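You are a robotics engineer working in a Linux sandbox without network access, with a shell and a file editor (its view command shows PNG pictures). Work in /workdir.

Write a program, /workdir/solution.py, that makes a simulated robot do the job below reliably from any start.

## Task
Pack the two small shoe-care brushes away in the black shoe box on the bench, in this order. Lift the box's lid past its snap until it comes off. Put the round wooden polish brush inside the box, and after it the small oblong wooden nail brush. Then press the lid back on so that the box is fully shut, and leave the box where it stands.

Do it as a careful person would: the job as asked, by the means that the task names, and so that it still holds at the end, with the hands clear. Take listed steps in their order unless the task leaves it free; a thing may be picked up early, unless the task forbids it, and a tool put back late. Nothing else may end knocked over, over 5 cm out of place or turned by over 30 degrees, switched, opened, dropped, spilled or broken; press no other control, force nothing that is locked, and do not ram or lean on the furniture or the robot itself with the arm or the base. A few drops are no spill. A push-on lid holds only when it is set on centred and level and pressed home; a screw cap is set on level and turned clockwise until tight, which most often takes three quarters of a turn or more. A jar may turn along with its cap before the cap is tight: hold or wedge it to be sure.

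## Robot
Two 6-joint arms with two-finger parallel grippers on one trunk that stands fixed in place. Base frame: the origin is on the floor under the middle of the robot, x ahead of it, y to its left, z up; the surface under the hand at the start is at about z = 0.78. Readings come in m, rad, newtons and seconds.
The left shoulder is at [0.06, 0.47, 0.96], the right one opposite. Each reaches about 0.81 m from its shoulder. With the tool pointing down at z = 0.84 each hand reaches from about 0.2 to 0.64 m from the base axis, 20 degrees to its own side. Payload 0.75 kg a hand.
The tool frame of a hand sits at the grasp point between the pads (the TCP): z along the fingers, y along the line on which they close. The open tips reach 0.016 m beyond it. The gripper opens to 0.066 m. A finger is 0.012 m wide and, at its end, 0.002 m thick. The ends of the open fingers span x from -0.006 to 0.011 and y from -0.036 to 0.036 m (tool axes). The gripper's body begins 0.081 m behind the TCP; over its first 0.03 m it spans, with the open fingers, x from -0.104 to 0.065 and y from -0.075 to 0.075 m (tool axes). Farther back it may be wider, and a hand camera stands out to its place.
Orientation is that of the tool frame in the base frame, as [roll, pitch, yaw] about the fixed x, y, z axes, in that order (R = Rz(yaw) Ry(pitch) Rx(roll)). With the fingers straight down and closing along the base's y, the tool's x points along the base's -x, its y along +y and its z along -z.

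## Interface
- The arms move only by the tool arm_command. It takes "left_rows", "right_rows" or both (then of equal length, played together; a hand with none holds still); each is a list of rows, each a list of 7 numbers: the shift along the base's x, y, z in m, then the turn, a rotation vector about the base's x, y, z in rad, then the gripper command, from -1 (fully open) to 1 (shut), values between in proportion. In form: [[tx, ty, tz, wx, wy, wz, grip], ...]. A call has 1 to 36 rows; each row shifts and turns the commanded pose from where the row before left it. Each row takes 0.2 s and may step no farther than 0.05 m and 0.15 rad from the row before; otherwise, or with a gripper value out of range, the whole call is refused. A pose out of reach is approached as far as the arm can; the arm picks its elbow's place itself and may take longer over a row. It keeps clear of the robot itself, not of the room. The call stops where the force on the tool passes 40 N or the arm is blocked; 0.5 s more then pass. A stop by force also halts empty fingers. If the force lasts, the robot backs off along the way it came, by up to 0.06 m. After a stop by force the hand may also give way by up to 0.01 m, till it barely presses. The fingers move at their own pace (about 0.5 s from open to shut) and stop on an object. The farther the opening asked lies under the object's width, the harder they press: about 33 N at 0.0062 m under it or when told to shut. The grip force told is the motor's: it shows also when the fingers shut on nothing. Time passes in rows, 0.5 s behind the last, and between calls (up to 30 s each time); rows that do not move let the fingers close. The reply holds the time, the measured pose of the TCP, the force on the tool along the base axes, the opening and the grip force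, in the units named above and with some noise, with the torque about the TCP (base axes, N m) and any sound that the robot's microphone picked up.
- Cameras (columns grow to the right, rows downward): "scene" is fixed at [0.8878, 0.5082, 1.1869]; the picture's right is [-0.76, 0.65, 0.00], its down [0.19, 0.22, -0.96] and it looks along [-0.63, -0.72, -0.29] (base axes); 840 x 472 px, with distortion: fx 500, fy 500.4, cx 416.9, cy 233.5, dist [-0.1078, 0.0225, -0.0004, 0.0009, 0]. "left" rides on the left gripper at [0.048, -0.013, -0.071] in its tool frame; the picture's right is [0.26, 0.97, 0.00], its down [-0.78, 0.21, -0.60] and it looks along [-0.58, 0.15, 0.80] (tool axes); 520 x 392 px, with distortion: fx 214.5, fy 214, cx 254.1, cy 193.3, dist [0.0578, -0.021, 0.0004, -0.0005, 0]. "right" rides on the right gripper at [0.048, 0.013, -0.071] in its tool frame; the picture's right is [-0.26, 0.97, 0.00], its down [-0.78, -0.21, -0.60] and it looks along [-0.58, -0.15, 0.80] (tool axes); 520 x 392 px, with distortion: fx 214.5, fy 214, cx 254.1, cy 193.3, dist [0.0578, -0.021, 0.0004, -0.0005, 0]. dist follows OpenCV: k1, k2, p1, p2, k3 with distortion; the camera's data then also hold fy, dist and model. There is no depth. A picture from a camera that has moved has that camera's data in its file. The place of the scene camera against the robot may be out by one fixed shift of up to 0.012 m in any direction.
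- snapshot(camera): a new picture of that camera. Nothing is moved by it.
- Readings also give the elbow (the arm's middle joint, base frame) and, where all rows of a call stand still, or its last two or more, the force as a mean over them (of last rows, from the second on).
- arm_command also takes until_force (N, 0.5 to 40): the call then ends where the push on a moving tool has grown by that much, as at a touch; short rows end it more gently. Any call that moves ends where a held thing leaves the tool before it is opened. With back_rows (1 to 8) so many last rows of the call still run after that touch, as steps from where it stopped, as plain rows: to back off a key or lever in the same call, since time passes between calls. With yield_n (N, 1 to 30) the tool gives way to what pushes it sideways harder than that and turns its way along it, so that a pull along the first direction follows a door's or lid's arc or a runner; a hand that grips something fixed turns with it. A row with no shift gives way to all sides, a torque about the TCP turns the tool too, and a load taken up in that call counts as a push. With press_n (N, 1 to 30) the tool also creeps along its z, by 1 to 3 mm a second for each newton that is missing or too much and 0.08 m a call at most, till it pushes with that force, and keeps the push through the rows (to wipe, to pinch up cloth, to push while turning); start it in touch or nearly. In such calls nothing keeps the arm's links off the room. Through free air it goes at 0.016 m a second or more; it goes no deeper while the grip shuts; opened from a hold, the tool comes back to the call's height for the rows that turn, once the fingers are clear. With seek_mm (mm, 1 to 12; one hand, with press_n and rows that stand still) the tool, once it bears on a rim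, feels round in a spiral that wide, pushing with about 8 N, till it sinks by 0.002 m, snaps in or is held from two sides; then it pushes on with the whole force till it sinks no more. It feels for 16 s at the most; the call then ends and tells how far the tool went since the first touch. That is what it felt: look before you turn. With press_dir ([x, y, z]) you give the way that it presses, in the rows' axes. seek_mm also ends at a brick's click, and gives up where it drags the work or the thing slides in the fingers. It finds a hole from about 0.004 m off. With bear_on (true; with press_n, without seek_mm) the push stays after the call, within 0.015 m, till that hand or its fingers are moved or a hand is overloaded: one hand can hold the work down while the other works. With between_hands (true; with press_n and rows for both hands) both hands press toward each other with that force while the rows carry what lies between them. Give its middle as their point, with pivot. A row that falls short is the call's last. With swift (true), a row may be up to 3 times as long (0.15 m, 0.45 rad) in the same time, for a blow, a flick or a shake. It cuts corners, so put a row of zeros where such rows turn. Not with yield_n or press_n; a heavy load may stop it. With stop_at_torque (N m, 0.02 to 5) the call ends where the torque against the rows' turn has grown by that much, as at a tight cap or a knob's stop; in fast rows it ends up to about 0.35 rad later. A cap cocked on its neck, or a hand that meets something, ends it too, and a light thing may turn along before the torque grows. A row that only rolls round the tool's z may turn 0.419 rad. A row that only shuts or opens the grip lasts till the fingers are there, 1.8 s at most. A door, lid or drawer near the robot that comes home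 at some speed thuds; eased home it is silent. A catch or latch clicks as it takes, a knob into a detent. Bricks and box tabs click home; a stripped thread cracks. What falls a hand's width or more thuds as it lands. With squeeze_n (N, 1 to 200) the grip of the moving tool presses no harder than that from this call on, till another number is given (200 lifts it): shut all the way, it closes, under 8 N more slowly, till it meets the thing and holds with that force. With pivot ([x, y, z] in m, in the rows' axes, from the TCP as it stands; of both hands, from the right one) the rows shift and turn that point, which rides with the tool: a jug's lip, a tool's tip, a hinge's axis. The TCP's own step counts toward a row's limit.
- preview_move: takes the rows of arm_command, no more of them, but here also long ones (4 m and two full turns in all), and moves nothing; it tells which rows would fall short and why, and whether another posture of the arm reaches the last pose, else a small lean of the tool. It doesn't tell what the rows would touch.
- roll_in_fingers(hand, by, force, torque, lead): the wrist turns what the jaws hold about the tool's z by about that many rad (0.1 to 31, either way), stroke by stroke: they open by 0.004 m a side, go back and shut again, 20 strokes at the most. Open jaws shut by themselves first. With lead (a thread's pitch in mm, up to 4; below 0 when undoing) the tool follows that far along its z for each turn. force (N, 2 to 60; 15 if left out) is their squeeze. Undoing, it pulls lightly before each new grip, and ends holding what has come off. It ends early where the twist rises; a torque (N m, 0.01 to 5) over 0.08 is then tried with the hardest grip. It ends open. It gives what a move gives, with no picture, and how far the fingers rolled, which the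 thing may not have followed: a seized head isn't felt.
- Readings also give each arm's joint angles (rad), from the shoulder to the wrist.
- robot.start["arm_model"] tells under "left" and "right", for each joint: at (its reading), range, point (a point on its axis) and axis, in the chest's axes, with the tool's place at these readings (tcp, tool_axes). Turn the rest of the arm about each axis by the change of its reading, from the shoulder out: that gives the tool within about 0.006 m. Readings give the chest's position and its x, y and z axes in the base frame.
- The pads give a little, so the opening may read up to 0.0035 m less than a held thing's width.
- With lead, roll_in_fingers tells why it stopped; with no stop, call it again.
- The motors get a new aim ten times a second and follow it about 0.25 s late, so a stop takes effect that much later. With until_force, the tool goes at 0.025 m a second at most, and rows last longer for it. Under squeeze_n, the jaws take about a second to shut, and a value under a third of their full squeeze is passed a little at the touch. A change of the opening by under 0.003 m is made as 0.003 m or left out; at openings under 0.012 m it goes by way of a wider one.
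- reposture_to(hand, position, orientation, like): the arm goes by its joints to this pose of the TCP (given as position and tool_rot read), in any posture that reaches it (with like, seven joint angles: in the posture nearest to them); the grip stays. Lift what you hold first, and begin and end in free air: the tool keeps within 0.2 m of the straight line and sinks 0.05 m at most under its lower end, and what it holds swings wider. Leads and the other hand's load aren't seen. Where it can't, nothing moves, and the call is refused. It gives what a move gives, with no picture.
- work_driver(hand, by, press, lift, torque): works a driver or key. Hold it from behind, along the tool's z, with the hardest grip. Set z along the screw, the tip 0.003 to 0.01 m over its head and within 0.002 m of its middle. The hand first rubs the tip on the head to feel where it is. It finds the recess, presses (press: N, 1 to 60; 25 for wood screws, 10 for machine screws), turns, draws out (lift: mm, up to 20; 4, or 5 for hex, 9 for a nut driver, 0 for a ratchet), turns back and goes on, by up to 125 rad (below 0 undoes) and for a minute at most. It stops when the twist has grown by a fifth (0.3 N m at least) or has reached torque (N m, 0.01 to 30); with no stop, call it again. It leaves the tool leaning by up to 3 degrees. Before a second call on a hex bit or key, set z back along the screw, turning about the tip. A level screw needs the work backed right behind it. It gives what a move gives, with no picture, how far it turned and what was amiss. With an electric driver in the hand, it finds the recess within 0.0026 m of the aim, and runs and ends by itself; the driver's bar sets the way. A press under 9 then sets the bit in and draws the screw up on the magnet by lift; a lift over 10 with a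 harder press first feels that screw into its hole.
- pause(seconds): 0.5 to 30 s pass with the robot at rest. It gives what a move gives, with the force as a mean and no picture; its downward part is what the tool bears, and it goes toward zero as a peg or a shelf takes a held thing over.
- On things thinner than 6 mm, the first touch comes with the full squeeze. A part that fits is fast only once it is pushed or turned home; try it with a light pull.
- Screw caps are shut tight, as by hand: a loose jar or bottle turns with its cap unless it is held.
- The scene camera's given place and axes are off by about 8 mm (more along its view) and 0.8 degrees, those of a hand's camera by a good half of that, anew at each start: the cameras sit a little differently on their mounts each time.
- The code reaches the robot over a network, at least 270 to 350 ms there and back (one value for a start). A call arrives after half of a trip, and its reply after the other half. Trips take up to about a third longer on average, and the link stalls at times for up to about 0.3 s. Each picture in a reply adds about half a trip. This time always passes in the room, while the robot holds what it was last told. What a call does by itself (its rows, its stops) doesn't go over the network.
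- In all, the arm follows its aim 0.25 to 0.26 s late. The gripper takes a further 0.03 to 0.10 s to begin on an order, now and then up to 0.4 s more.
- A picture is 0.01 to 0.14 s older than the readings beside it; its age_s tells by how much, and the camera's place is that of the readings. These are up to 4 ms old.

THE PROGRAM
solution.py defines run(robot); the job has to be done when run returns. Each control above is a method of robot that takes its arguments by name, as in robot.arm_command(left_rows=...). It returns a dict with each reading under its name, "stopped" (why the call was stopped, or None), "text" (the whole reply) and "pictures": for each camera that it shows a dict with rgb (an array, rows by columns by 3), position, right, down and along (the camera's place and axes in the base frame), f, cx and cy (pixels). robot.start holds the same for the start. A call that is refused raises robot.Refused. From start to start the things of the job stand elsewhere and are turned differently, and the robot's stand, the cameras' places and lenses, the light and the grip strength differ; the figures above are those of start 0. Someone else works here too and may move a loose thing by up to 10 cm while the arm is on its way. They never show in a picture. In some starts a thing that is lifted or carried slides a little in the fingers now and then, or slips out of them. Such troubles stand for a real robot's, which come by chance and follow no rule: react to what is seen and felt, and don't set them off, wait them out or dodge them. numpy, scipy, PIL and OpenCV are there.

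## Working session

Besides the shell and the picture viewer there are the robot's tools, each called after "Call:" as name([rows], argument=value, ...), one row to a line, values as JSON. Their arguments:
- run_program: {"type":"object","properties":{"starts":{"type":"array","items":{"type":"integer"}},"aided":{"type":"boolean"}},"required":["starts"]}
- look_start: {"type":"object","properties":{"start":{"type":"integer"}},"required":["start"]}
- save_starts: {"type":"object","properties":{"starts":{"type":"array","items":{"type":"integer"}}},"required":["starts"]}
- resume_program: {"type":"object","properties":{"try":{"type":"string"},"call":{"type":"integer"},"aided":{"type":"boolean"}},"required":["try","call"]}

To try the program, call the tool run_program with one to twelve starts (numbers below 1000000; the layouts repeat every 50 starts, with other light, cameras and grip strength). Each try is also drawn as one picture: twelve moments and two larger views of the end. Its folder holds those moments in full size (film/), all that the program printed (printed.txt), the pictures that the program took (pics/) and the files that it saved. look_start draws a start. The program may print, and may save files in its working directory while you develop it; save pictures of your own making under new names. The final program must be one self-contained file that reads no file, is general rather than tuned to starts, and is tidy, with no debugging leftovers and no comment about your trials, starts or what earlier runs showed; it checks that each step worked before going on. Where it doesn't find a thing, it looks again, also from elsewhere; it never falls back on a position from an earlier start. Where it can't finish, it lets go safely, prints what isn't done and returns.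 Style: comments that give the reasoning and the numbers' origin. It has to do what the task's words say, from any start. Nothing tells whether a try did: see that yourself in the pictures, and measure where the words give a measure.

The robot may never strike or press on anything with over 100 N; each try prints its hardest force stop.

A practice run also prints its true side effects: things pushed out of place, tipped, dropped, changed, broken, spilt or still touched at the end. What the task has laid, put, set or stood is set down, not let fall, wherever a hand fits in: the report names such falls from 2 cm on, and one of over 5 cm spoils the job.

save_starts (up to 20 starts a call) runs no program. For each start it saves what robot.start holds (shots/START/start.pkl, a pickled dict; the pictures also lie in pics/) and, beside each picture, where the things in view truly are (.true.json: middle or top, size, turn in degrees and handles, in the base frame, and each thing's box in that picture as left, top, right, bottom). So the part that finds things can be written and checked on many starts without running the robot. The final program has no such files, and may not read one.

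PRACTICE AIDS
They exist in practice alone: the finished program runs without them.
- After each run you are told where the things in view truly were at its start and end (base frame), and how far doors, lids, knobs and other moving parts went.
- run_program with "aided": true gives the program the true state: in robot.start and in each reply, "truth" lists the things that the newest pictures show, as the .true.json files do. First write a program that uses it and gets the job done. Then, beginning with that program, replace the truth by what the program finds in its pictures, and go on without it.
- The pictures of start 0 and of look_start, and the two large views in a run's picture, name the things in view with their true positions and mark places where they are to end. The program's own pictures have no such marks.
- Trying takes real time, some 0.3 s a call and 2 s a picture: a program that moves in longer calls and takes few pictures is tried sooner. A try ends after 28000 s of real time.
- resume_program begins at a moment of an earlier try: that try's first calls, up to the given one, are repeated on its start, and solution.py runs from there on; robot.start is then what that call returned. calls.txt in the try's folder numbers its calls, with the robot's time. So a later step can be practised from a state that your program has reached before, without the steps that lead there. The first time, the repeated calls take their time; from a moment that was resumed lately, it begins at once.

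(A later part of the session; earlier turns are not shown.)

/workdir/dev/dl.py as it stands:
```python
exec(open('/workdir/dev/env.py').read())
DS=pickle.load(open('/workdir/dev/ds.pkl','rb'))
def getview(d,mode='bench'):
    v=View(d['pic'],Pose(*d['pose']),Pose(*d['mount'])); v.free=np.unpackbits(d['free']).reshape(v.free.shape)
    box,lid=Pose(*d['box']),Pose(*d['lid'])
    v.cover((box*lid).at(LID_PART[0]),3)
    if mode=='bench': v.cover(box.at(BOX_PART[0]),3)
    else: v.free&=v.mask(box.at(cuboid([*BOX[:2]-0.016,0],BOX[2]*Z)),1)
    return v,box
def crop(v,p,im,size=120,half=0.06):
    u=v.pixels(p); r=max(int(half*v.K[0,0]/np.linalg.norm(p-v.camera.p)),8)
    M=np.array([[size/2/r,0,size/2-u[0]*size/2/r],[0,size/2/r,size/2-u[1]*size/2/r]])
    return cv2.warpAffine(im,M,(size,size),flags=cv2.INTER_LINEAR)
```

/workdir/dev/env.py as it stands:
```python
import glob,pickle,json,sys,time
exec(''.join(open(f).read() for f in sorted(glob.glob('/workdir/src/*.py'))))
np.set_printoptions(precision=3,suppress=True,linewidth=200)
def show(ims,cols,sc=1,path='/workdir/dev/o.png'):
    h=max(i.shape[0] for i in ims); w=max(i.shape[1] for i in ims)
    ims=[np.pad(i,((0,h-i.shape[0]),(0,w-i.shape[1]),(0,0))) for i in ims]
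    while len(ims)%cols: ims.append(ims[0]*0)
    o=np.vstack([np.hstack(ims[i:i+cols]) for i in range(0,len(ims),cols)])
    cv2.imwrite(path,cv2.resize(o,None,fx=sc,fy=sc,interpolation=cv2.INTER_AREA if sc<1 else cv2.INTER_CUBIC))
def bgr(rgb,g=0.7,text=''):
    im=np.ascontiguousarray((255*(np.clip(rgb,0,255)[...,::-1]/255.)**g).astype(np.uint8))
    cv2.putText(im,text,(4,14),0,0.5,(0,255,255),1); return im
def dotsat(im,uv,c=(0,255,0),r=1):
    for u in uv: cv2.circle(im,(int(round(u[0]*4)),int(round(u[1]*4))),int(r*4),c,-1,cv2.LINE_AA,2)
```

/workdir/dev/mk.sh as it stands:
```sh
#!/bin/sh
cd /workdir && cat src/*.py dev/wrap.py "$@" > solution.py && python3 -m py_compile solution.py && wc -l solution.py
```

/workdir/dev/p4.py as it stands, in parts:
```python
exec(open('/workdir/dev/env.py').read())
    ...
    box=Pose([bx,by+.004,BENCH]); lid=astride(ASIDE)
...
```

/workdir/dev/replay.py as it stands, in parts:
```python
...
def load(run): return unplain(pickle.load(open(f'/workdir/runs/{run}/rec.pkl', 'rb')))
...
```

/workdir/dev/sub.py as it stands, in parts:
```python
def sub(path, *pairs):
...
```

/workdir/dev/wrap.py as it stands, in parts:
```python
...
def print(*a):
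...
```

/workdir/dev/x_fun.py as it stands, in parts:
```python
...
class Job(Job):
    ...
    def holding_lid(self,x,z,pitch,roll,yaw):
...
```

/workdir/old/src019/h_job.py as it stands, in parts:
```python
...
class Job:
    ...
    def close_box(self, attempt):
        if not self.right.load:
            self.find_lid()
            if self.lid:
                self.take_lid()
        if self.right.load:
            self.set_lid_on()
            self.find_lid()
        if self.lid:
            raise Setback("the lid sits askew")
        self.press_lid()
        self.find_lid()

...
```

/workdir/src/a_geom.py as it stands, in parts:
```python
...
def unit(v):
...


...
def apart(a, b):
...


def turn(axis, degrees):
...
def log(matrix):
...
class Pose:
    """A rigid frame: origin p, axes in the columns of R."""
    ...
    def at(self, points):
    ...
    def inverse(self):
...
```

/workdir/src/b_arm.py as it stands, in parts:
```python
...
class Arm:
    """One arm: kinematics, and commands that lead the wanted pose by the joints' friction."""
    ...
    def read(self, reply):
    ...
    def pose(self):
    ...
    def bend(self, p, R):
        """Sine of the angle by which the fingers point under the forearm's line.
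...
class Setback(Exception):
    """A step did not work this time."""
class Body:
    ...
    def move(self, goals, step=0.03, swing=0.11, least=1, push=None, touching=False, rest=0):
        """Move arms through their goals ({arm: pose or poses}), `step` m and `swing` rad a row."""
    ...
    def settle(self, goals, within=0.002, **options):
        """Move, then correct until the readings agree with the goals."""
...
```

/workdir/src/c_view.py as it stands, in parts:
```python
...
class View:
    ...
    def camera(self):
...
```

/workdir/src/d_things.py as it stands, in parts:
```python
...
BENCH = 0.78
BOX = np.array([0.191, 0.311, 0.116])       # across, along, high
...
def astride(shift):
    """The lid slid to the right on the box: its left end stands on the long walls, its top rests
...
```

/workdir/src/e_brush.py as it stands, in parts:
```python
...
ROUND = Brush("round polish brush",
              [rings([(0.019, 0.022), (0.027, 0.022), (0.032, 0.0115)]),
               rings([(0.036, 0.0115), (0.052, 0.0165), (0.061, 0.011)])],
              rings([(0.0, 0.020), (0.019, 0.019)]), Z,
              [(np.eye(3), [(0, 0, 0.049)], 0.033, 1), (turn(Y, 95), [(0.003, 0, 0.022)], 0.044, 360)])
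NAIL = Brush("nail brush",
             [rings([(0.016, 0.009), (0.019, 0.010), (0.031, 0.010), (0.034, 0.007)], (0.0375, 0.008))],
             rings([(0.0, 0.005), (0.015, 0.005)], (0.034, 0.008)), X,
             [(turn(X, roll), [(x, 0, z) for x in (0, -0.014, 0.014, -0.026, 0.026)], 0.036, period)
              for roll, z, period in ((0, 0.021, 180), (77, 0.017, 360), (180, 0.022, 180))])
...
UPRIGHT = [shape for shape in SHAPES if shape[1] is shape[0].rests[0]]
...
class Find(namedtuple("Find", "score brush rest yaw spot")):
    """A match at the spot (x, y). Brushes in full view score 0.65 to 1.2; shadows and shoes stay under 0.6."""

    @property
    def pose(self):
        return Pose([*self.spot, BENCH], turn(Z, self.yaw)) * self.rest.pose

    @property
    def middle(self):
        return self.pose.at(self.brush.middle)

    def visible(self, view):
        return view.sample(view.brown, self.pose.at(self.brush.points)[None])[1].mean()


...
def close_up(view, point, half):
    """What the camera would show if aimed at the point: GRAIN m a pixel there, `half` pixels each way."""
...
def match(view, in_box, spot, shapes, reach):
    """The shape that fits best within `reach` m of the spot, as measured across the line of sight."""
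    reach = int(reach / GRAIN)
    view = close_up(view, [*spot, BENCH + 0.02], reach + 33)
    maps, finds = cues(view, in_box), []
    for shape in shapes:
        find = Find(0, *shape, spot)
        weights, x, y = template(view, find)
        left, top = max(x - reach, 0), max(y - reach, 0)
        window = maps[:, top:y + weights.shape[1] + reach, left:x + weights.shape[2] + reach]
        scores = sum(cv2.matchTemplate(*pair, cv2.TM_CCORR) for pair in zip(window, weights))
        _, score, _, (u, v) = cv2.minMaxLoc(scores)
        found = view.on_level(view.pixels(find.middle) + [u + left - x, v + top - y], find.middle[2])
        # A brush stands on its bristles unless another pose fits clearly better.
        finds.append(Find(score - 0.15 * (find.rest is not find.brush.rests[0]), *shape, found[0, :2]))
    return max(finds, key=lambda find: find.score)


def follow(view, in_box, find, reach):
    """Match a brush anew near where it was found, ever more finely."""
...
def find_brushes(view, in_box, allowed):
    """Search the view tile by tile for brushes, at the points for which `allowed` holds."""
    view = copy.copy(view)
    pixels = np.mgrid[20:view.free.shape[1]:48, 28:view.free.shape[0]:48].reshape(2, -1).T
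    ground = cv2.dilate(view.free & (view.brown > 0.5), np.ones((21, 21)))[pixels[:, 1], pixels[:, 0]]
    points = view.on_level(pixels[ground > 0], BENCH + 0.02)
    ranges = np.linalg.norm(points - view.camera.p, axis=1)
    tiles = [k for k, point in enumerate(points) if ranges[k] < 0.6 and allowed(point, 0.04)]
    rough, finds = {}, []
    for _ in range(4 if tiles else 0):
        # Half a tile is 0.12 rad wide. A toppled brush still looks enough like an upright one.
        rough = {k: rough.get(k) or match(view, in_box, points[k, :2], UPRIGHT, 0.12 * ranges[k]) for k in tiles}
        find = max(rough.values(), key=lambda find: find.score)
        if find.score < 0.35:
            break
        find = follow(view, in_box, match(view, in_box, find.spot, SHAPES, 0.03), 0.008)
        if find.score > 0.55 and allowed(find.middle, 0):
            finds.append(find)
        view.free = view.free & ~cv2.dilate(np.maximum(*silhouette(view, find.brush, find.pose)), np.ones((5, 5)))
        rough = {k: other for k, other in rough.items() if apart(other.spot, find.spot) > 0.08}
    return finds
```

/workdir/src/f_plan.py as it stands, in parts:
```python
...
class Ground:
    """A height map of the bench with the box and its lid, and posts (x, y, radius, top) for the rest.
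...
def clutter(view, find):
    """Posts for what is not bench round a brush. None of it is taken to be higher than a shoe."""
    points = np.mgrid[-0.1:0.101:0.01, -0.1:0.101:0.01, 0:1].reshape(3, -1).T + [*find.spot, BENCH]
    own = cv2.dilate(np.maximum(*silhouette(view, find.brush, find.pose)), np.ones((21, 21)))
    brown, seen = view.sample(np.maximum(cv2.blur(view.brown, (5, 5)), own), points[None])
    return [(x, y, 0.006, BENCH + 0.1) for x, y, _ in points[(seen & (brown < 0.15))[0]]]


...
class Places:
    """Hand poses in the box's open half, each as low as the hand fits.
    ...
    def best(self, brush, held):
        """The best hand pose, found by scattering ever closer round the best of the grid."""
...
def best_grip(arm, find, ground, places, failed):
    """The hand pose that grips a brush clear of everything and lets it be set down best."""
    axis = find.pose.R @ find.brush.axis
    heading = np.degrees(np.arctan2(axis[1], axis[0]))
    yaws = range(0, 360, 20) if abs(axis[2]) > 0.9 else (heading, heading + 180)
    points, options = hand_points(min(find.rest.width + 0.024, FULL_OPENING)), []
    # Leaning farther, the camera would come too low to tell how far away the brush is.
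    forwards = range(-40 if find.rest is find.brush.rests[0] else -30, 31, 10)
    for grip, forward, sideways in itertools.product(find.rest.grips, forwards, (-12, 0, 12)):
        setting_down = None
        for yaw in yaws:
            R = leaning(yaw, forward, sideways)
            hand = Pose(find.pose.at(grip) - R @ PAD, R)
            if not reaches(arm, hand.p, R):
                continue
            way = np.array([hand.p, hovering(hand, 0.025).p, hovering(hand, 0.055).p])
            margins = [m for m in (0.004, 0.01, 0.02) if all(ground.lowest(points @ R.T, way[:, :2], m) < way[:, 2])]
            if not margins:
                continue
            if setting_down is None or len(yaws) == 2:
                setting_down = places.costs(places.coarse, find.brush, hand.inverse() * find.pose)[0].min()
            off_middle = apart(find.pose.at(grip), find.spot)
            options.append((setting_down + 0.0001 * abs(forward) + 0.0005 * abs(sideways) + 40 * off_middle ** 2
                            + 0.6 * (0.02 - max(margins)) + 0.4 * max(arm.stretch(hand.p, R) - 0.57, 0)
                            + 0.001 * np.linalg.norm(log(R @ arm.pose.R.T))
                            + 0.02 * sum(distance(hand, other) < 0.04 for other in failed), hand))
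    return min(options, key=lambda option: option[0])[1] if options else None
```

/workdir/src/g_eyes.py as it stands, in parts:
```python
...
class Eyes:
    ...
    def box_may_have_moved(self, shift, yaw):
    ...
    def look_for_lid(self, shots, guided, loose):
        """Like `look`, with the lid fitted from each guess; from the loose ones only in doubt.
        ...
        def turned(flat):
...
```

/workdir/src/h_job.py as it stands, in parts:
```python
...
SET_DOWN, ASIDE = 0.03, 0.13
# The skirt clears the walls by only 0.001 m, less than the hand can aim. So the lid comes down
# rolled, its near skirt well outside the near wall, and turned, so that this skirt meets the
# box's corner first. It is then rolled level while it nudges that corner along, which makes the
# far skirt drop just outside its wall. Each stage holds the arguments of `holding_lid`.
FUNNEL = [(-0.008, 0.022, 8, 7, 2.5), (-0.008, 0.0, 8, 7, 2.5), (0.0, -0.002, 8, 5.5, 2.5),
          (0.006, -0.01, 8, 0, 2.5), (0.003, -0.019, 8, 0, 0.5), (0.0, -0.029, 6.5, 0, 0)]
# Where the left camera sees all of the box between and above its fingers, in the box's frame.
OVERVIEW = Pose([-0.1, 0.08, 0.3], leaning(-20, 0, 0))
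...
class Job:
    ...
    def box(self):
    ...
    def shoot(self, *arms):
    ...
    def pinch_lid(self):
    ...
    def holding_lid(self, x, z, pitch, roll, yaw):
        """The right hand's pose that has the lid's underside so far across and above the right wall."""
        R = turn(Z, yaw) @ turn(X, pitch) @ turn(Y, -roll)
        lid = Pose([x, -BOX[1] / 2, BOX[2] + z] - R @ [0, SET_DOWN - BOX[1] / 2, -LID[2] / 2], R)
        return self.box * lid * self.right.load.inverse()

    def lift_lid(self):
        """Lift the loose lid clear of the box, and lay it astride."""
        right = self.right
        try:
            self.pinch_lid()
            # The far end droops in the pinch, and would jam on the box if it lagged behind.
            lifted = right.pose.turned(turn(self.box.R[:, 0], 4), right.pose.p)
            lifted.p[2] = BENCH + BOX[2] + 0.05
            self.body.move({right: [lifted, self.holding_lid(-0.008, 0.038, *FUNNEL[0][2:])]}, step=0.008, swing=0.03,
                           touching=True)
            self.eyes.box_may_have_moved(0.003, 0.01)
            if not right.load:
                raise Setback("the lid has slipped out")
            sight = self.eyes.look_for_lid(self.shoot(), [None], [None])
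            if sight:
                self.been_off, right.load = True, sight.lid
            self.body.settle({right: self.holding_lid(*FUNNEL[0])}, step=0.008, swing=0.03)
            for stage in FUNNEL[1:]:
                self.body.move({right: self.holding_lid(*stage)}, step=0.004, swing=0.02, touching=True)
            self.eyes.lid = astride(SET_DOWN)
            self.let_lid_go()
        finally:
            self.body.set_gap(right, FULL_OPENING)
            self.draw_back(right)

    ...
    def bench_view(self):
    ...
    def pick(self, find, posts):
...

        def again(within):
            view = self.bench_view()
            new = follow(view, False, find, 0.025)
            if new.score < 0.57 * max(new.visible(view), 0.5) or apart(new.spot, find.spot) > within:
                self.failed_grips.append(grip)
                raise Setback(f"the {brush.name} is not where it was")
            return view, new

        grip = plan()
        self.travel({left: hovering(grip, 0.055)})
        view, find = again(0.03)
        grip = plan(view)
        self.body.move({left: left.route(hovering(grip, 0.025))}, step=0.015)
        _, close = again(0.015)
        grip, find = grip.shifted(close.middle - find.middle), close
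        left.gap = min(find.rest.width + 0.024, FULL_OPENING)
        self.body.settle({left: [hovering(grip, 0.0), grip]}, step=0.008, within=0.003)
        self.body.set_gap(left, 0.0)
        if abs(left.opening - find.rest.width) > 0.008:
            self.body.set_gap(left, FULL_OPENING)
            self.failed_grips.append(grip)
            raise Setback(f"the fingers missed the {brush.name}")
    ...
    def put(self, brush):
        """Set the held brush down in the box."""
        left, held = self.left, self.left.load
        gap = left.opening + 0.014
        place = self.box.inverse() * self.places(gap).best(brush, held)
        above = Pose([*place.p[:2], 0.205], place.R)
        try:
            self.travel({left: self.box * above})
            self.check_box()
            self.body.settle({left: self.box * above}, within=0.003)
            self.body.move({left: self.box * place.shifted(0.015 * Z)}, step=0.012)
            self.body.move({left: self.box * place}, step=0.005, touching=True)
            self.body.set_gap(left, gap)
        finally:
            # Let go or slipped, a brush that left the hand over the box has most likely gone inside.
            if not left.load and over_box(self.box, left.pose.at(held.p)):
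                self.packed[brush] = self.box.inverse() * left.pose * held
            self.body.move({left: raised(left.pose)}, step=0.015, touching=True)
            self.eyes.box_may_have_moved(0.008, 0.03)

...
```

```bash
cd /workdir; cp -r src old/src029; cat dev/sub.py; cat > /tmp/ed.py <<'E'
from sub import sub
sub('h_job','''# The skirt clears the walls by only 0.001 m, less than the hand can aim. So the lid comes down
# rolled, its near skirt well outside the near wall, and turned, so that this skirt meets the
# box's corner first. It is then rolled level while it nudges that corner along, which makes the
# far skirt drop just outside its wall. Each stage holds the arguments of `holding_lid`.
FUNNEL = [(-0.008, 0.022, 8, 7, 2.5), (-0.008, 0.0, 8, 7, 2.5), (0.0, -0.002, 8, 5.5, 2.5),
          (0.006, -0.01, 8, 0, 2.5), (0.003, -0.019, 8, 0, 0.5), (0.0, -0.029, 6.5, 0, 0)]
''','''# The skirt clears the walls by only 0.001 m, less than the hand can aim. So the lid comes down
# rolled, its near skirt well outside the near wall, and nudges the box with it till the two lie
# flush. Still nudging, it is rolled level, so that the far skirt drops just outside its wall,
# and then draws the box back. Each stage holds the arguments of `holding_lid`.
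FUNNEL = [(-0.014, 0.022, 5, 9, 1), (-0.014, -0.003, 5, 9, 1), (0.006, -0.003, 5, 9, 1),
          (0.011, -0.011, 5.3, 0, 1), (0.006, -0.019, 6.5, 0, 0.5), (0.0, -0.029, 6.5, 0, 0)]
''')
sub('h_job','''    def lift_lid(self):
        """Lift the loose lid clear of the box, and lay it astride."""
        right = self.right
        try:
            self.pinch_lid()
            # The far end droops in the pinch, and would jam on the box if it lagged behind.
            lifted = right.pose.turned(turn(self.box.R[:, 0], 4), right.pose.p)
            lifted.p[2] = BENCH + BOX[2] + 0.05
            self.body.move({right: [lifted, self.holding_lid(-0.008, 0.038, *FUNNEL[0][2:])]}, step=0.008, swing=0.03,
                           touching=True)
            self.eyes.box_may_have_moved(0.003, 0.01)
            if not right.load:
                raise Setback("the lid has slipped out")
            sight = self.eyes.look_for_lid(self.shoot(), [None], [None])
            if sight:
                self.been_off, right.load = True, sight.lid
            self.body.settle({right: self.holding_lid(*FUNNEL[0])}, step=0.008, swing=0.03)
            for stage in FUNNEL[1:]:
                self.body.move({right: self.holding_lid(*stage)}, step=0.004, swing=0.02, touching=True)
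            self.eyes.lid = astride(SET_DOWN)
''','''    def guide_lid_down(self):
        """Hold the lid clear of the box, look, and bring it down; tell whether its skirts went past the rim."""
        right = self.right
        self.body.move({right: self.holding_lid(-0.008, 0.038, *FUNNEL[0][2:])}, step=0.008, swing=0.03, touching=True)
        self.eyes.box_may_have_moved(0.005, 0.015)
        sight = self.eyes.look_for_lid(self.shoot(), [None], [None])
        if sight and right.load:
            self.been_off, right.load = True, sight.lid
        self.body.settle({right: self.holding_lid(*FUNNEL[0])}, step=0.008, swing=0.03)
        for stage in FUNNEL[1:-1]:
            self.body.move({right: self.holding_lid(*stage)}, step=0.004, swing=0.02, touching=True)
        # A free hand ends within 0.003 m of its goal. A skirt on the rim holds it up by twice that,
        # and pressing on would lever the lid out of the fingers.
        return right.pose.p[2] < self.holding_lid(*FUNNEL[-2]).p[2] + 0.0045

    def lift_lid(self):
        """Lift the loose lid clear of the box, and lay it astride."""
        right = self.right
        try:
            self.pinch_lid()
            # The far end droops in the pinch, and would jam on the box if it lagged behind.
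            lifted = right.pose.turned(turn(self.box.R[:, 0], 4), right.pose.p)
            lifted.p[2] = BENCH + BOX[2] + 0.05
            self.body.move({right: lifted}, step=0.008, swing=0.03, touching=True)
            if any(self.guide_lid_down() for _ in range(3)):
                self.body.move({right: self.holding_lid(*FUNNEL[-1])}, step=0.004, swing=0.02, touching=True)
            self.eyes.lid = astride(SET_DOWN)
''')
sub('h_job','''        R = turn(Z, yaw) @ turn(X, pitch) @ turn(Y, -roll)
''','''        if not self.right.load:
            raise Setback("the lid has slipped out")
        R = turn(Z, yaw) @ turn(X, pitch) @ turn(Y, -roll)
''')
# 3D spots
sub('e_brush','''    """A match at the spot (x, y). Brushes in full view score 0.65 to 1.2; shadows and shoes stay under 0.6."""''',
 '''    """A match at a spot on the bench. Brushes in full view score 0.65 to 1.2; shadows and shoes stay under 0.6."""''')
sub('e_brush','Pose([*self.spot, BENCH], turn(Z, self.yaw))','Pose(self.spot, turn(Z, self.yaw))')
sub('e_brush','close_up(view, [*spot, BENCH + 0.02], reach + 33)','close_up(view, spot + 0.02 * Z, reach + 33)')
sub('e_brush','*shape, found[0, :2]))','*shape, spot + found[0] - find.middle))')
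sub('e_brush','match(view, in_box, points[k, :2], UPRIGHT','match(view, in_box, points[k] - 0.02 * Z, UPRIGHT')
sub('f_plan',' + [*find.spot, BENCH]',' + find.spot')
sub('f_plan','''    # Leaning farther, the camera would come too low to tell how far away the brush is.
    forwards = range(-40 if find.rest is find.brush.rests[0] else -30, 31, 10)
    for grip, forward, sideways in itertools.product(find.rest.grips, forwards, (-12, 0, 12)):''','''    for grip, forward, sideways in itertools.product(find.rest.grips, range(-70, 31, 10), (-12, 0, 12)):''')
sub('f_plan','''            options.append((setting_down + 0.0001 * abs(forward) + 0.0005 * abs(sideways) + 40 * off_middle ** 2
''','''            # Past 40 degrees of lean, the camera comes too low to tell well how far away the brush is.
            options.append((setting_down + 0.0001 * abs(forward) + 0.004 * max(-40 - forward, 0)
                            + 0.0005 * abs(sideways) + 40 * off_middle ** 2
''')
sub('h_job','''        def again(within):
            view = self.bench_view()
            new = follow(view, False, find, 0.025)
            if new.score < 0.57 * max(new.visible(view), 0.5) or apart(new.spot, find.spot) > within:
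                self.failed_grips.append(grip)
                raise Setback(f"the {brush.name} is not where it was")
            return view, new
''','''        def again():
            view = self.bench_view()
            new = follow(view, False, find, 0.025)
            # A picture tells nothing along its line of sight, so the least shift that fits it is
            # taken. The hand's height is about twice as sure as its place over the bench.
            weights = np.array([1, 1, 2])
            ray, shift = unit(weights * (new.middle - view.camera.p)), weights * (new.spot - find.spot)
            shift = (shift - ray * (ray @ shift)) / weights
            if new.score < 0.57 * max(new.visible(view), 0.5) or np.linalg.norm(shift) > 0.015:
                self.failed_grips.append(grip)
                raise Setback(f"the {brush.name} is not where it was")
            return view, new._replace(spot=find.spot + shift)
''')
sub('h_job','again(0.03)','again()')
sub('h_job','again(0.015)','again()')
sub('h_job','''        above = Pose([*place.p[:2], 0.205], place.R)
''','''        # A long move may end 0.02 m low; the brush still has to pass well over the rim.
        hang = -(held.at(brush.points) @ place.R[2]).min()
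        above = Pose([*place.p[:2], BOX[2] + 0.045 + max(hang, 0.045)], place.R)
''')
E
cd dev; PYTHONPATH=. python3 /tmp/ed.py; cat p2.py; grep -n "spot" nbe.py nbs.py p4.py | head
```

```text
def sub(path, *pairs):
    s=open('/workdir/'+path).read()
    for a,b in pairs:
        assert s.count(a)==1,(path,a,s.count(a))
        s=s.replace(a,b)
    open('/workdir/'+path,'w').write(s)
exec(open('/workdir/dev/env.py').read())
def desc(h):
    z=h.R[:,2]; return '%s lean%2.0f'%(np.round(h.p,3),np.degrees(np.arccos(-z[2])))
def guided(y0):
    th=np.degrees(np.arcsin(.033/(y0+.1555))); R=turn(X,th)
    return Pose(np.array([0,y0,.116])-R@[0,.1595,-.018],R)
lid=guided(float(sys.argv[1]))
for i in [int(a) for a in sys.argv[2:]]:
    T={t['name']:t for c in ['scene','left','right'] for t in json.load(open(f'shots/{i}/pics/000_{c}.true.json'))['things']}
    arm=Arm('left',pickle.load(open(f'shots/{i}/start.pkl','rb'))); b=T['shoe box']; box=Pose([*b['centre'][:2],BENCH])
    F={B:Find(1,B,B.rests[0],T[B.name]['yaw'],np.array(T[B.name]['centre'][:2])) for B in (ROUND,NAIL)}
    posts=posts_for(NAIL,F[NAIL].pose); t=time.time()
    for B in (ROUND,NAIL):
        g=Ground(box,lid,posts); P=Places(arm,Ground(box,lid,posts,BOX[2]),.048); t1=time.time(); h=best_grip(arm,F[B],g,P,[])
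        if h is None: print(i,B.name,'NONE'); continue
        held=h.inverse()*F[B].pose; pl=P.best(B,held); bp=pl*held
        print(i,np.round(box.p[:2],2),B.name[:5],'grip',desc(h),'off %.3f'%np.linalg.norm((h.at(PAD)-F[B].pose.p)[:2]),'place',desc(box.inverse()*pl),'fall %.3f gap %.3f tilt %.0f'%(bp.at(B.middle)[2]-.783-B.middle[2],bp.at(B.points)[:,2].min()-.783,np.degrees(np.arccos(min(1,bp.R[2,2])))),'%.1f %.1fs'%(t1-t,time.time()-t1)); t=time.time()
        posts=posts_for(B,Pose([*bp.p[:2],.783]))
nbe.py:12:        key='R' if f.brush is ROUND else 'N'; ds={kk:apart(t['p'],f.spot) for kk,t in d['truth'].items()}; k=[r is f.rest for r in f.brush.rests].index(True)
nbe.py:15:        rows.append(dict(i=i,mode=mode,s=f.score,spot=np.r_[f.spot,BENCH+.02],yaw=f.yaw,terms=np.zeros(1),key=key,k=k,lab=lab,err=ds.get(key,1),dist=np.linalg.norm(f.middle-v.camera.p),vis=f.visible(v)))
nbe.py:22:            g=follow(v,False,f,.03); w['track']=(g.score,g.visible(v),apart(g.spot,f.spot)); w['gone']=[]
nbe.py:24:                h=f._replace(spot=f.spot+.1*np.array([np.cos(a),np.sin(a)]))
nbe.py:25:                if h.visible(v)>.6 and all(apart(h.spot,o['p'])>.08 for o in d['truth'].values()):
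nbs.py:13:                if any(r['lab']=='O' and r['s']>t[0]['s'] and np.linalg.norm((r['spot']-t[0]['spot'])[:2])<.04 for r in rows): conf.append(w['i'])Traceback (most recent call last):
  File "/tmp/ed.py", line 2, in <module>
    sub('h_job','''# The skirt clears the walls by only 0.001 m, less than the hand can aim. So the lid comes down
    ~~~^^^^^^^^^^^^^^^^^^^^^^^^^^^^^^^^^^^^^^^^^^^^^^^^^^^^^^^^^^^^^^^^^^^^^^^^^^^^^^^^^^^^^^^^^^^^^^^^^^^^^^^^^^^
    # rolled, its near skirt well outside the near wall, and turned, so that this skirt meets the
    ^^^^^^^^^^^^^^^^^^^^^^^^^^^^^^^^^^^^^^^^^^^^^^^^^^^^^^^^^^^^^^^^^^^^^^^^^^^^^^^^^^^^^^^^^^^^^
    ...<9 lines>...
              (0.011, -0.011, 5.3, 0, 1), (0.006, -0.019, 6.5, 0, 0.5), (0.0, -0.029, 6.5, 0, 0)]
              ^^^^^^^^^^^^^^^^^^^^^^^^^^^^^^^^^^^^^^^^^^^^^^^^^^^^^^^^^^^^^^^^^^^^^^^^^^^^^^^^^^^
    ''')
    ^^^^
  File "/workdir/dev/sub.py", line 2, in sub
    s=open('/workdir/'+path).read()
      ~~~~^^^^^^^^^^^^^^^^^^
FileNotFoundError: [Errno 2] No such file or directory: '/workdir/h_job'
```

```bash
cd /workdir; cat >> dev/sub.py <<'E'
def s1(name,a,b): sub('src/'+name+'.py',(a,b))
E
sed -i 's/^from sub import sub/from sub import s1 as sub/' /tmp/ed.py; cd dev; PYTHONPATH=. python3 /tmp/ed.py; sed -i "s/np.array(T\[B.name\]\['centre'\]\[:2\])/np.array([*T[B.name]['centre'][:2],BENCH])/" p2.py; sed -i 's/np.r_\[f.spot,BENCH+.02\]/f.spot+.02*Z/; s/np.array(\[np.cos(a),np.sin(a)\])/np.array([np.cos(a),np.sin(a),0])/' nbe.py; cd ..; export OMP_NUM_THREADS=1 OPENBLAS_NUM_THREADS=1; python3 dev/p2.py 0.0255 0 5 15 13; grep -h "round\[" runs/02[3-8]*/log.txt >/dev/null; cat > /tmp/mv.py <<'E'
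import glob,re,numpy as np
for d in sorted(glob.glob('runs/02[0-9]_*')):
    try: L=open(d+'/log.txt').read()
    except: continue
    for name in ('round','nail'):
        P=[np.array(list(map(int,m))) for m in re.findall(name+r'\[(-?\d+) (-?\d+) (\d+)',L)]
        for a,b in zip(P,P[1:]):
            if abs(a[2]-b[2])<3 and a[2] in (811,797) and np.linalg.norm(a-b)>25: print(d[5:],name,a[:2],b[:2],'moved %.0f'%np.linalg.norm(a-b),'reach %.0f -> %.0f'%(np.hypot(a[0]-60,a[1]-470),np.hypot(b[0]-60,b[1]-470)))
E
python3 /tmp/mv.py
```

```text
0 [ 0.51 -0.1 ] round grip [0.569 0.143 0.836] lean12 off 0.000 place [-0.055  0.073  0.067] lean16 fall 0.009 gap 0.007 tilt 6 0.6 0.8s
0 [ 0.51 -0.1 ] nail  grip [0.468 0.147 0.809] lean30 off 0.014 place [-0.009  0.108  0.069] lean17 fall 0.034 gap 0.019 tilt 25 0.5 0.8s
5 [ 0.51 -0.1 ] round grip [0.587 0.229 0.836] lean12 off 0.000 place [-0.055  0.073  0.068] lean16 fall 0.009 gap 0.008 tilt 6 0.6 1.0s
5 [ 0.51 -0.1 ] nail  grip [0.358 0.199 0.805] lean30 off 0.014 place [-0.01   0.114  0.066] lean15 fall 0.031 gap 0.017 tilt 24 0.6 1.7s
15 [ 0.46 -0.1 ] round grip [0.618 0.136 0.837] lean23 off 0.000 place [0.028 0.057 0.064] lean25 fall 0.004 gap 0.003 tilt 1 0.9 0.7s
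15 [ 0.46 -0.1 ] nail  grip [0.379 0.215 0.808] lean 0 off 0.000 place [-0.028  0.101  0.047] lean 5 fall 0.016 gap 0.012 tilt 5 0.9 3.8s
13 [ 0.46 -0.15] round grip [0.506 0.221 0.837] lean20 off 0.000 place [-0.028  0.106  0.072] lean17 fall 0.013 gap 0.011 tilt 4 0.5 0.9s
13 [ 0.46 -0.15] nail  grip [0.538 0.138 0.805] lean30 off 0.026 place [0.006 0.07  0.084] lean31 fall 0.033 gap 0.007 tilt 59 0.5 1.8s
023_start1 round [542 164] [639 177] moved 98 reach 571 -> 649
023_start7 round [565 310] [506 293] moved 61 reach 530 -> 480
023_start7 round [506 293] [477 284] moved 30 reach 480 -> 457
023_start8 nail [344 159] [300 104] moved 70 reach 421 -> 438
024_start103 nail [365 256] [315 317] moved 79 reach 373 -> 297
025_start10 round [574 214] [624 229] moved 52 reach 574 -> 613
025_start6 round [575 170] [515 172] moved 60 reach 596 -> 544
025_start8 round [575 146] [609  98] moved 59 reach 608 -> 663
026_start17 round [639 162] [665 117] moved 52 reach 656 -> 700
026_start6 round [575 170] [510 162] moved 65 reach 596 -> 545
026_start6 round [510 162] [481 158] moved 29 reach 545 -> 524
028_start15 round [619 138] [666 104] moved 58 reach 650 -> 708
028_start7 round [565 310] [556 244] moved 67 reach 530 -> 545
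```

```bash
cd /workdir; export OMP_NUM_THREADS=1 OPENBLAS_NUM_THREADS=1; cat > dev/p5.py <<'E'
exec(open('/workdir/dev/env.py').read())
def desc(h):
    z=h.R[:,2]; return '%s lean%2.0f'%(np.round(h.p,3),np.degrees(np.arccos(-z[2])))
lid=astride(.13)
arm=Arm('left',pickle.load(open(f'shots/15/start.pkl','rb')))
for bx in ((.46,-.1),(.51,-.15)):
  box=Pose([*bx,BENCH]); P=Places(arm,Ground(box,lid,[],BOX[2]),.048)
  for B,xy in ((ROUND,(.683,.092)),(ROUND,(.70,.08)),(ROUND,(.72,.08)),(ROUND,(.74,.08)),(ROUND,(.75,.2)),(ROUND,(.66,.0)),(NAIL,(.65,.1)),(NAIL,(.68,.1))):
    F=Find(1,B,B.rests[0],40,np.array([*xy,BENCH])); h=best_grip(arm,F,Ground(box,lid,[]),P,[])
    if h is None: print(xy,B.name,'%.3f'%np.hypot(xy[0]-.06,xy[1]-.47),'NONE'); continue
    held=h.inverse()*F.pose; pl=P.best(B,held); bp=pl*held
    print(xy,'%.3f'%np.hypot(xy[0]-.06,xy[1]-.47),B.name[:5],'grip',desc(h),'bend %.2f'%arm.bend(h.p,h.R),'place',desc(box.inverse()*pl),'fall %.3f tilt %.0f'%(bp.at(B.middle)[2]-.783-B.middle[2],np.degrees(np.arccos(min(1,bp.R[2,2])))))
E
python3 dev/p5.py
```

```text
(0.683, 0.092) 0.729 round grip [0.681 0.094 0.837] lean50 bend 0.38 place [0.034 0.055 0.067] lean28 fall 0.010 tilt 28
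(0.7, 0.08) round polish brush 0.749 NONE
(0.72, 0.08) round polish brush 0.767 NONE
(0.74, 0.08) round polish brush 0.784 NONE
(0.75, 0.2) 0.741 round grip [0.747 0.201 0.837] lean50 bend 0.43 place [0.036 0.054 0.067] lean28 fall 0.009 tilt 28
(0.66, 0.0) round polish brush 0.762 NONE
(0.65, 0.1) nail brush 0.696 NONE
(0.68, 0.1) nail brush 0.722 NONE
(0.683, 0.092) 0.729 round grip [0.681 0.094 0.837] lean50 bend 0.38 place [-0.038  0.108  0.089] lean28 fall 0.031 tilt 22
(0.7, 0.08) round polish brush 0.749 NONE
(0.72, 0.08) round polish brush 0.767 NONE
(0.74, 0.08) round polish brush 0.784 NONE
(0.75, 0.2) 0.741 round grip [0.747 0.201 0.837] lean50 bend 0.43 place [-0.037  0.106  0.09 ] lean29 fall 0.031 tilt 21
(0.66, 0.0) round polish brush 0.762 NONE
(0.65, 0.1) nail brush 0.696 NONE
(0.68, 0.1) nail brush 0.722 NONE
```

```bash
cd /workdir; cat > /tmp/r.py <<'E'
import json,numpy as np
for i in range(20):
    T={t['name']:t for c in ['scene','left','right'] for t in json.load(open(f'shots/{i}/pics/000_{c}.true.json'))['things']}
    o='%2d box %s'%(i,np.round(T['shoe box']['centre'][:2],2))
    for n in ('round polish brush','nail brush'):
        c=np.array(T[n]['centre'][:2]); d=c-[.06,.47]
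        o+='  %s reach %.3f base %.3f'%(np.round(c,3),np.linalg.norm(d),np.linalg.norm(c))
    print(o,'axis off radial %.0f'%abs((T[n]['yaw']-np.degrees(np.arctan2(d[1],d[0]))+90)%180-90))
E
python3 /tmp/r.py
```

```text
 0 box [ 0.51 -0.1 ]  [0.572 0.146] reach 0.606 base 0.590  [0.475 0.135] reach 0.533 base 0.494 axis off radial 23
 1 box [ 0.46 -0.05]  [0.542 0.164] reach 0.571 base 0.566  [0.268 0.145] reach 0.386 base 0.305 axis off radial 79
 2 box [ 0.46 -0.1 ]  [0.579 0.183] reach 0.593 base 0.607  [0.299 0.2  ] reach 0.361 base 0.360 axis off radial 41
 3 box [ 0.46 -0.1 ]  [0.607 0.101] reach 0.660 base 0.615  [0.378 0.241] reach 0.392 base 0.448 axis off radial 86
 4 box [ 0.46 -0.05]  [0.646 0.196] reach 0.647 base 0.675  [0.437 0.291] reach 0.417 base 0.525 axis off radial 57
 5 box [ 0.51 -0.1 ]  [0.586 0.233] reach 0.577 base 0.631  [0.34 0.21] reach 0.382 base 0.400 axis off radial 12
 6 box [ 0.51 -0.1 ]  [0.575 0.17 ] reach 0.596 base 0.600  [0.367 0.073] reach 0.502 base 0.374 axis off radial 59
 7 box [ 0.46 -0.05]  [0.565 0.31 ] reach 0.530 base 0.644  [0.4   0.277] reach 0.391 base 0.487 axis off radial 3
 8 box [ 0.46 -0.1 ]  [0.575 0.146] reach 0.608 base 0.593  [0.344 0.159] reach 0.421 base 0.379 axis off radial 68
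 9 box [ 0.46 -0.05]  [0.517 0.193] reach 0.534 base 0.552  [0.358 0.251] reach 0.370 base 0.437 axis off radial 45
10 box [ 0.46 -0.1 ]  [0.568 0.212] reach 0.570 base 0.606  [0.496 0.119] reach 0.560 base 0.510 axis off radial 40
11 box [ 0.46 -0.1 ]  [0.589 0.212] reach 0.589 base 0.626  [0.435 0.273] reach 0.424 base 0.514 axis off radial 63
12 box [ 0.46 -0.05]  [0.626 0.158] reach 0.646 base 0.646  [0.305 0.202] reach 0.363 base 0.366 axis off radial 48
13 box [ 0.46 -0.15]  [0.505 0.221] reach 0.510 base 0.551  [0.528 0.106] reach 0.593 base 0.539 axis off radial 69
14 box [ 0.51 -0.15]  [0.605 0.058] reach 0.683 base 0.608  [0.572 0.17 ] reach 0.593 base 0.597 axis off radial 41
15 box [ 0.46 -0.1 ]  [0.619 0.138] reach 0.650 base 0.634  [0.379 0.211] reach 0.411 base 0.434 axis off radial 57
16 box [ 0.46 -0.1 ]  [0.484 0.155] reach 0.528 base 0.508  [0.369 0.194] reach 0.414 base 0.417 axis off radial 10
17 box [ 0.51 -0.1 ]  [0.637 0.165] reach 0.653 base 0.658  [0.501 0.193] reach 0.521 base 0.537 axis off radial 56
18 box [ 0.46 -0.05]  [0.536 0.15 ] reach 0.574 base 0.557  [0.305 0.255] reach 0.326 base 0.398 axis off radial 66
19 box [ 0.46 -0.15]  [0.565 0.051] reach 0.656 base 0.567  [0.353 0.089] reach 0.481 base 0.364 axis off radial 1
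```

```bash
cd /workdir; cat > /tmp/ed.py <<'E'
from sub import s1 as sub
sub('f_plan','range(-70, 31, 10), (-12, 0, 12))','range(-50, 31, 10), (-20, -12, 0, 12, 20))')
sub('f_plan','''            # Past 40 degrees of lean, the camera comes too low to tell well how far away the brush is.
            options.append((setting_down + 0.0001 * abs(forward) + 0.004 * max(-40 - forward, 0)
                            + 0.0005 * abs(sideways) + 40 * off_middle ** 2
''','''            # The farthest leans bring the camera or a finger close to the bench: they are for far brushes only.
            lean = 0.0001 * abs(forward) + 0.0005 * abs(sideways) + 0.04 * (forward < -40) + 0.04 * (abs(sideways) > 12)
            options.append((setting_down + lean + 40 * off_middle ** 2
''')
E
cd dev; PYTHONPATH=. python3 /tmp/ed.py; cd ..; export OMP_NUM_THREADS=1 OPENBLAS_NUM_THREADS=1; python3 dev/p5.py | head -8; sh dev/mk.sh; tail -3 solution.py
```

```text
(0.683, 0.092) 0.729 round grip [0.681 0.094 0.837] lean50 bend 0.38 place [0.034 0.055 0.067] lean28 fall 0.010 tilt 28
(0.7, 0.08) 0.749 round grip [0.697 0.081 0.836] lean53 bend 0.38 place [0.041 0.054 0.068] lean28 fall 0.010 tilt 26
(0.72, 0.08) round polish brush 0.767 NONE
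(0.74, 0.08) round polish brush 0.784 NONE
(0.75, 0.2) 0.741 round grip [0.747 0.201 0.837] lean50 bend 0.43 place [0.036 0.054 0.067] lean28 fall 0.009 tilt 28
(0.66, 0.0) round polish brush 0.762 NONE
(0.65, 0.1) nail brush 0.696 NONE
(0.68, 0.1) nail brush 0.722 NONE
1830 solution.py
    if KEEP: pickle.dump(_plain(_S['rec']), open('rec.pkl', 'wb'))
KEEP = True
UPTO = None
```

Call:
run_program(starts=[15,62,114,63,50,55,67,119,56,68,103,108], aided=true)

```text
start 15: the program ran to its end; ended at 306 s after 143 calls; force stops 0; side effects: none; picture: runs/030_start15/film.png
truly, at the start (base frame, m): shoe box middle [0.46, -0.1, 0.838], turned -90.0 degrees; round polish brush middle [0.619, 0.138, 0.811], turned 152.0 degrees; nail brush middle [0.379, 0.211, 0.797], turned -96.0 degrees; box lid middle [0.46, -0.1, 0.882], turned -90.0 degrees
truly, at the end (base frame, m): shoe box middle [0.466, -0.093, 0.838], turned -91.0 degrees; box lid middle [0.466, -0.093, 0.882], turned -91.0 degrees
truly, parts that move: left bench drawer slides from 0 (shut) to 320 (open) mm: 0 at the start, 0 to 0 on the way, 0 at the end
#72 Setback: the round polish brush is not where it was
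#143 Done.

start 62: the program ran to its end; ended at 290 s after 137 calls; force stops 0; side effects: none; picture: runs/030_start62/film.png
truly, at the start (base frame, m): shoe box middle [0.46, -0.05, 0.838], turned -90.0 degrees; round polish brush middle [0.626, 0.158, 0.811], turned -107.0 degrees; nail brush middle [0.305, 0.202, 0.797], turned -180.0 degrees; box lid middle [0.46, -0.05, 0.882], turned -90.0 degrees
truly, at the end (base frame, m): shoe box middle [0.465, -0.044, 0.838], turned -90.0 degrees; box lid middle [0.465, -0.044, 0.882], turned -90.0 degrees; right bench drawer middle [0.447, -0.46, 0.672], slid to 0.0 (shut 0.0, open 0.32); left bench drawer middle [0.448, 0.2, 0.672], slid to 0.0 (shut 0.0, open 0.32)
truly, parts that move: right bench drawer slides from 0 (shut) to 320 (open) mm: 0 at the start, 0 to 0 on the way, 0 at the end; left bench drawer slides from 0 (shut) to 320 (open) mm: 0 at the start, 0 to 0 on the way, 0 at the end
#137 Done.

start 114: the program ran to its end; ended at 259 s after 135 calls; force stops 0; side effects: round polish brush was let fall 3 cm into its place; nail brush was let fall 3 cm into its place; picture: runs/030_start114/film.png
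truly, at the start (base frame, m): shoe box middle [0.51, -0.15, 0.838], turned -90.0 degrees; round polish brush middle [0.605, 0.058, 0.811], turned 24.0 degrees; nail brush middle [0.572, 0.17, 0.797], turned -169.0 degrees; box lid middle [0.51, -0.15, 0.882], turned -90.0 degrees
truly, at the end (base frame, m): shoe box middle [0.511, -0.139, 0.838], turned -90.0 degrees; box lid middle [0.511, -0.139, 0.882], turned -90.0 degrees
truly, parts that move: left bench drawer slides from 0 (shut) to 320 (open) mm: 0 at the start, 0 to 0 on the way, 0 at the end
#135 Done.

start 63: the program ran to its end; ended at 286 s after 136 calls; force stops 0; side effects: none; picture: runs/030_start63/film.png
truly, at the start (base frame, m): shoe box middle [0.46, -0.15, 0.838], turned -90.0 degrees; round polish brush middle [0.505, 0.221, 0.811], turned -42.0 degrees; nail brush middle [0.528, 0.106, 0.797], turned -108.0 degrees; box lid middle [0.46, -0.15, 0.882], turned -90.0 degrees
truly, at the end (base frame, m): shoe box middle [0.466, -0.145, 0.838], turned -90.0 degrees; box lid middle [0.466, -0.145, 0.882], turned -90.0 degrees
truly, parts that move: left bench drawer slides from 0 (shut) to 320 (open) mm: 0 at the start, 0 to 0 on the way, 0 at the end
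#136 Done.

start 50: the program ran to its end; ended at 271 s after 136 calls; force stops 0; side effects: nail brush was let fall 4 cm into its place; picture: runs/030_start50/film.png
truly, at the start (base frame, m): shoe box middle [0.51, -0.1, 0.838], turned -90.0 degrees; round polish brush middle [0.572, 0.146, 0.811], turned 137.0 degrees; nail brush middle [0.475, 0.135, 0.797], turned 118.0 degrees; box lid middle [0.51, -0.1, 0.882], turned -90.0 degrees
truly, at the end (base frame, m): shoe box middle [0.515, -0.099, 0.838], turned -90.0 degrees; box lid middle [0.515, -0.099, 0.882], turned -90.0 degrees
truly, parts that move: left bench drawer slides from 0 (shut) to 320 (open) mm: 0 at the start, 0 to 0 on the way, 0 at the end
#136 Done.

start 55: the program ran to its end; ended at 272 s after 139 calls; force stops 0; side effects: none; picture: runs/030_start55/film.png
truly, at the start (base frame, m): shoe box middle [0.51, -0.1, 0.838], turned -90.0 degrees; round polish brush middle [0.586, 0.233, 0.811], turned 57.0 degrees; nail brush middle [0.34, 0.21, 0.797], turned -31.0 degrees; box lid middle [0.51, -0.1, 0.882], turned -90.0 degrees
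truly, at the end (base frame, m): shoe box middle [0.519, -0.091, 0.838], turned -90.0 degrees; box lid middle [0.519, -0.091, 0.882], turned -90.0 degrees
truly, parts that move: right bench drawer slides from 0 (shut) to 320 (open) mm: 0 at the start, 0 to 0 on the way, 0 at the end; left bench drawer slides from 0 (shut) to 320 (open) mm: 0 at the start, 0 to 0 on the way, 0 at the end
#139 Done.

start 67: the program ran to its end; ended at 270 s after 135 calls; force stops 0; side effects: none; picture: runs/030_start67/film.png
truly, at the start (base frame, m): shoe box middle [0.51, -0.1, 0.838], turned -90.0 degrees; round polish brush middle [0.637, 0.165, 0.811], turned 93.0 degrees; nail brush middle [0.501, 0.193, 0.797], turned 92.0 degrees; box lid middle [0.51, -0.1, 0.882], turned -90.0 degrees
truly, at the end (base frame, m): shoe box middle [0.514, -0.088, 0.838], turned -89.0 degrees; box lid middle [0.514, -0.088, 0.882], turned -89.0 degrees
truly, parts that move: left bench drawer slides from 0 (shut) to 320 (open) mm: 0 at the start, 0 to 0 on the way, 0 at the end
#135 Done.

start 119: the program ran to its end; ended at 267 s after 138 calls; force stops 0; side effects: sole brush was dropped, not set down; nail brush was let fall 5 cm into its place; picture: runs/030_start119/film.png
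truly, at the start (base frame, m): shoe box middle [0.46, -0.15, 0.838], turned -90.0 degrees; round polish brush middle [0.565, 0.051, 0.811], turned 3.0 degrees; nail brush middle [0.353, 0.089, 0.797], turned -53.0 degrees; box lid middle [0.46, -0.15, 0.882], turned -90.0 degrees
truly, at the end (base frame, m): shoe box middle [0.465, -0.151, 0.838], turned -90.0 degrees; box lid middle [0.465, -0.151, 0.882], turned -91.0 degrees
#138 Done.

start 56: the program ran to its end; ended at 279 s after 135 calls; force stops 0; side effects: none; picture: runs/030_start56/film.png
truly, at the start (base frame, m): shoe box middle [0.51, -0.1, 0.838], turned -90.0 degrees; round polish brush middle [0.575, 0.17, 0.811], turned 170.0 degrees; nail brush middle [0.367, 0.073, 0.797], turned 68.0 degrees; box lid middle [0.51, -0.1, 0.882], turned -90.0 degrees
truly, at the end (base frame, m): shoe box middle [0.514, -0.095, 0.838], turned -90.0 degrees; box lid middle [0.514, -0.095, 0.882], turned -90.0 degrees
truly, parts that move: left bench drawer slides from 0 (shut) to 320 (open) mm: 0 at the start, 0 to 0 on the way, 0 at the end
#135 Done.

start 68: the program ran to its end; ended at 280 s after 139 calls; force stops 0; side effects: none; picture: runs/030_start68/film.png
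truly, at the start (base frame, m): shoe box middle [0.46, -0.05, 0.838], turned -90.0 degrees; round polish brush middle [0.536, 0.15, 0.811], turned -44.0 degrees; nail brush middle [0.305, 0.255, 0.797], turned -107.0 degrees; box lid middle [0.46, -0.05, 0.882], turned -90.0 degrees
truly, at the end (base frame, m): shoe box middle [0.466, -0.042, 0.838], turned -89.0 degrees; box lid middle [0.466, -0.042, 0.882], turned -89.0 degrees
truly, parts that move: left bench drawer slides from 0 (shut) to 320 (open) mm: 0 at the start, 0 to 0 on the way, 0 at the end
#139 Done.

start 103: the program ran to its end; ended at 308 s after 144 calls; force stops 0; side effects: none; picture: runs/030_start103/film.png
truly, at the start (base frame, m): shoe box middle [0.46, -0.1, 0.838], turned -90.0 degrees; round polish brush middle [0.607, 0.101, 0.811], turned -43.0 degrees; nail brush middle [0.378, 0.241, 0.797], turned -130.0 degrees; box lid middle [0.46, -0.1, 0.882], turned -90.0 degrees
truly, at the end (base frame, m): shoe box middle [0.463, -0.095, 0.838], turned -90.0 degrees; box lid middle [0.463, -0.095, 0.882], turned -90.0 degrees
#74 Setback: the round polish brush is not where it was
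#144 Done.

start 108: the program ran to its end; ended at 278 s after 138 calls; force stops 0; side effects: none; picture: runs/030_start108/film.png
truly, at the start (base frame, m): shoe box middle [0.46, -0.1, 0.838], turned -90.0 degrees; round polish brush middle [0.575, 0.146, 0.811], turned 146.0 degrees; nail brush middle [0.344, 0.159, 0.797], turned -160.0 degrees; box lid middle [0.46, -0.1, 0.882], turned -90.0 degrees
truly, at the end (base frame, m): shoe box middle [0.462, -0.089, 0.838], turned -91.0 degrees; box lid middle [0.462, -0.089, 0.882], turned -91.0 degrees
truly, parts that move: left bench drawer slides from 0 (shut) to 320 (open) mm: 0 at the start, 0 to 0 on the way, 0 at the end
#138 Done.
```

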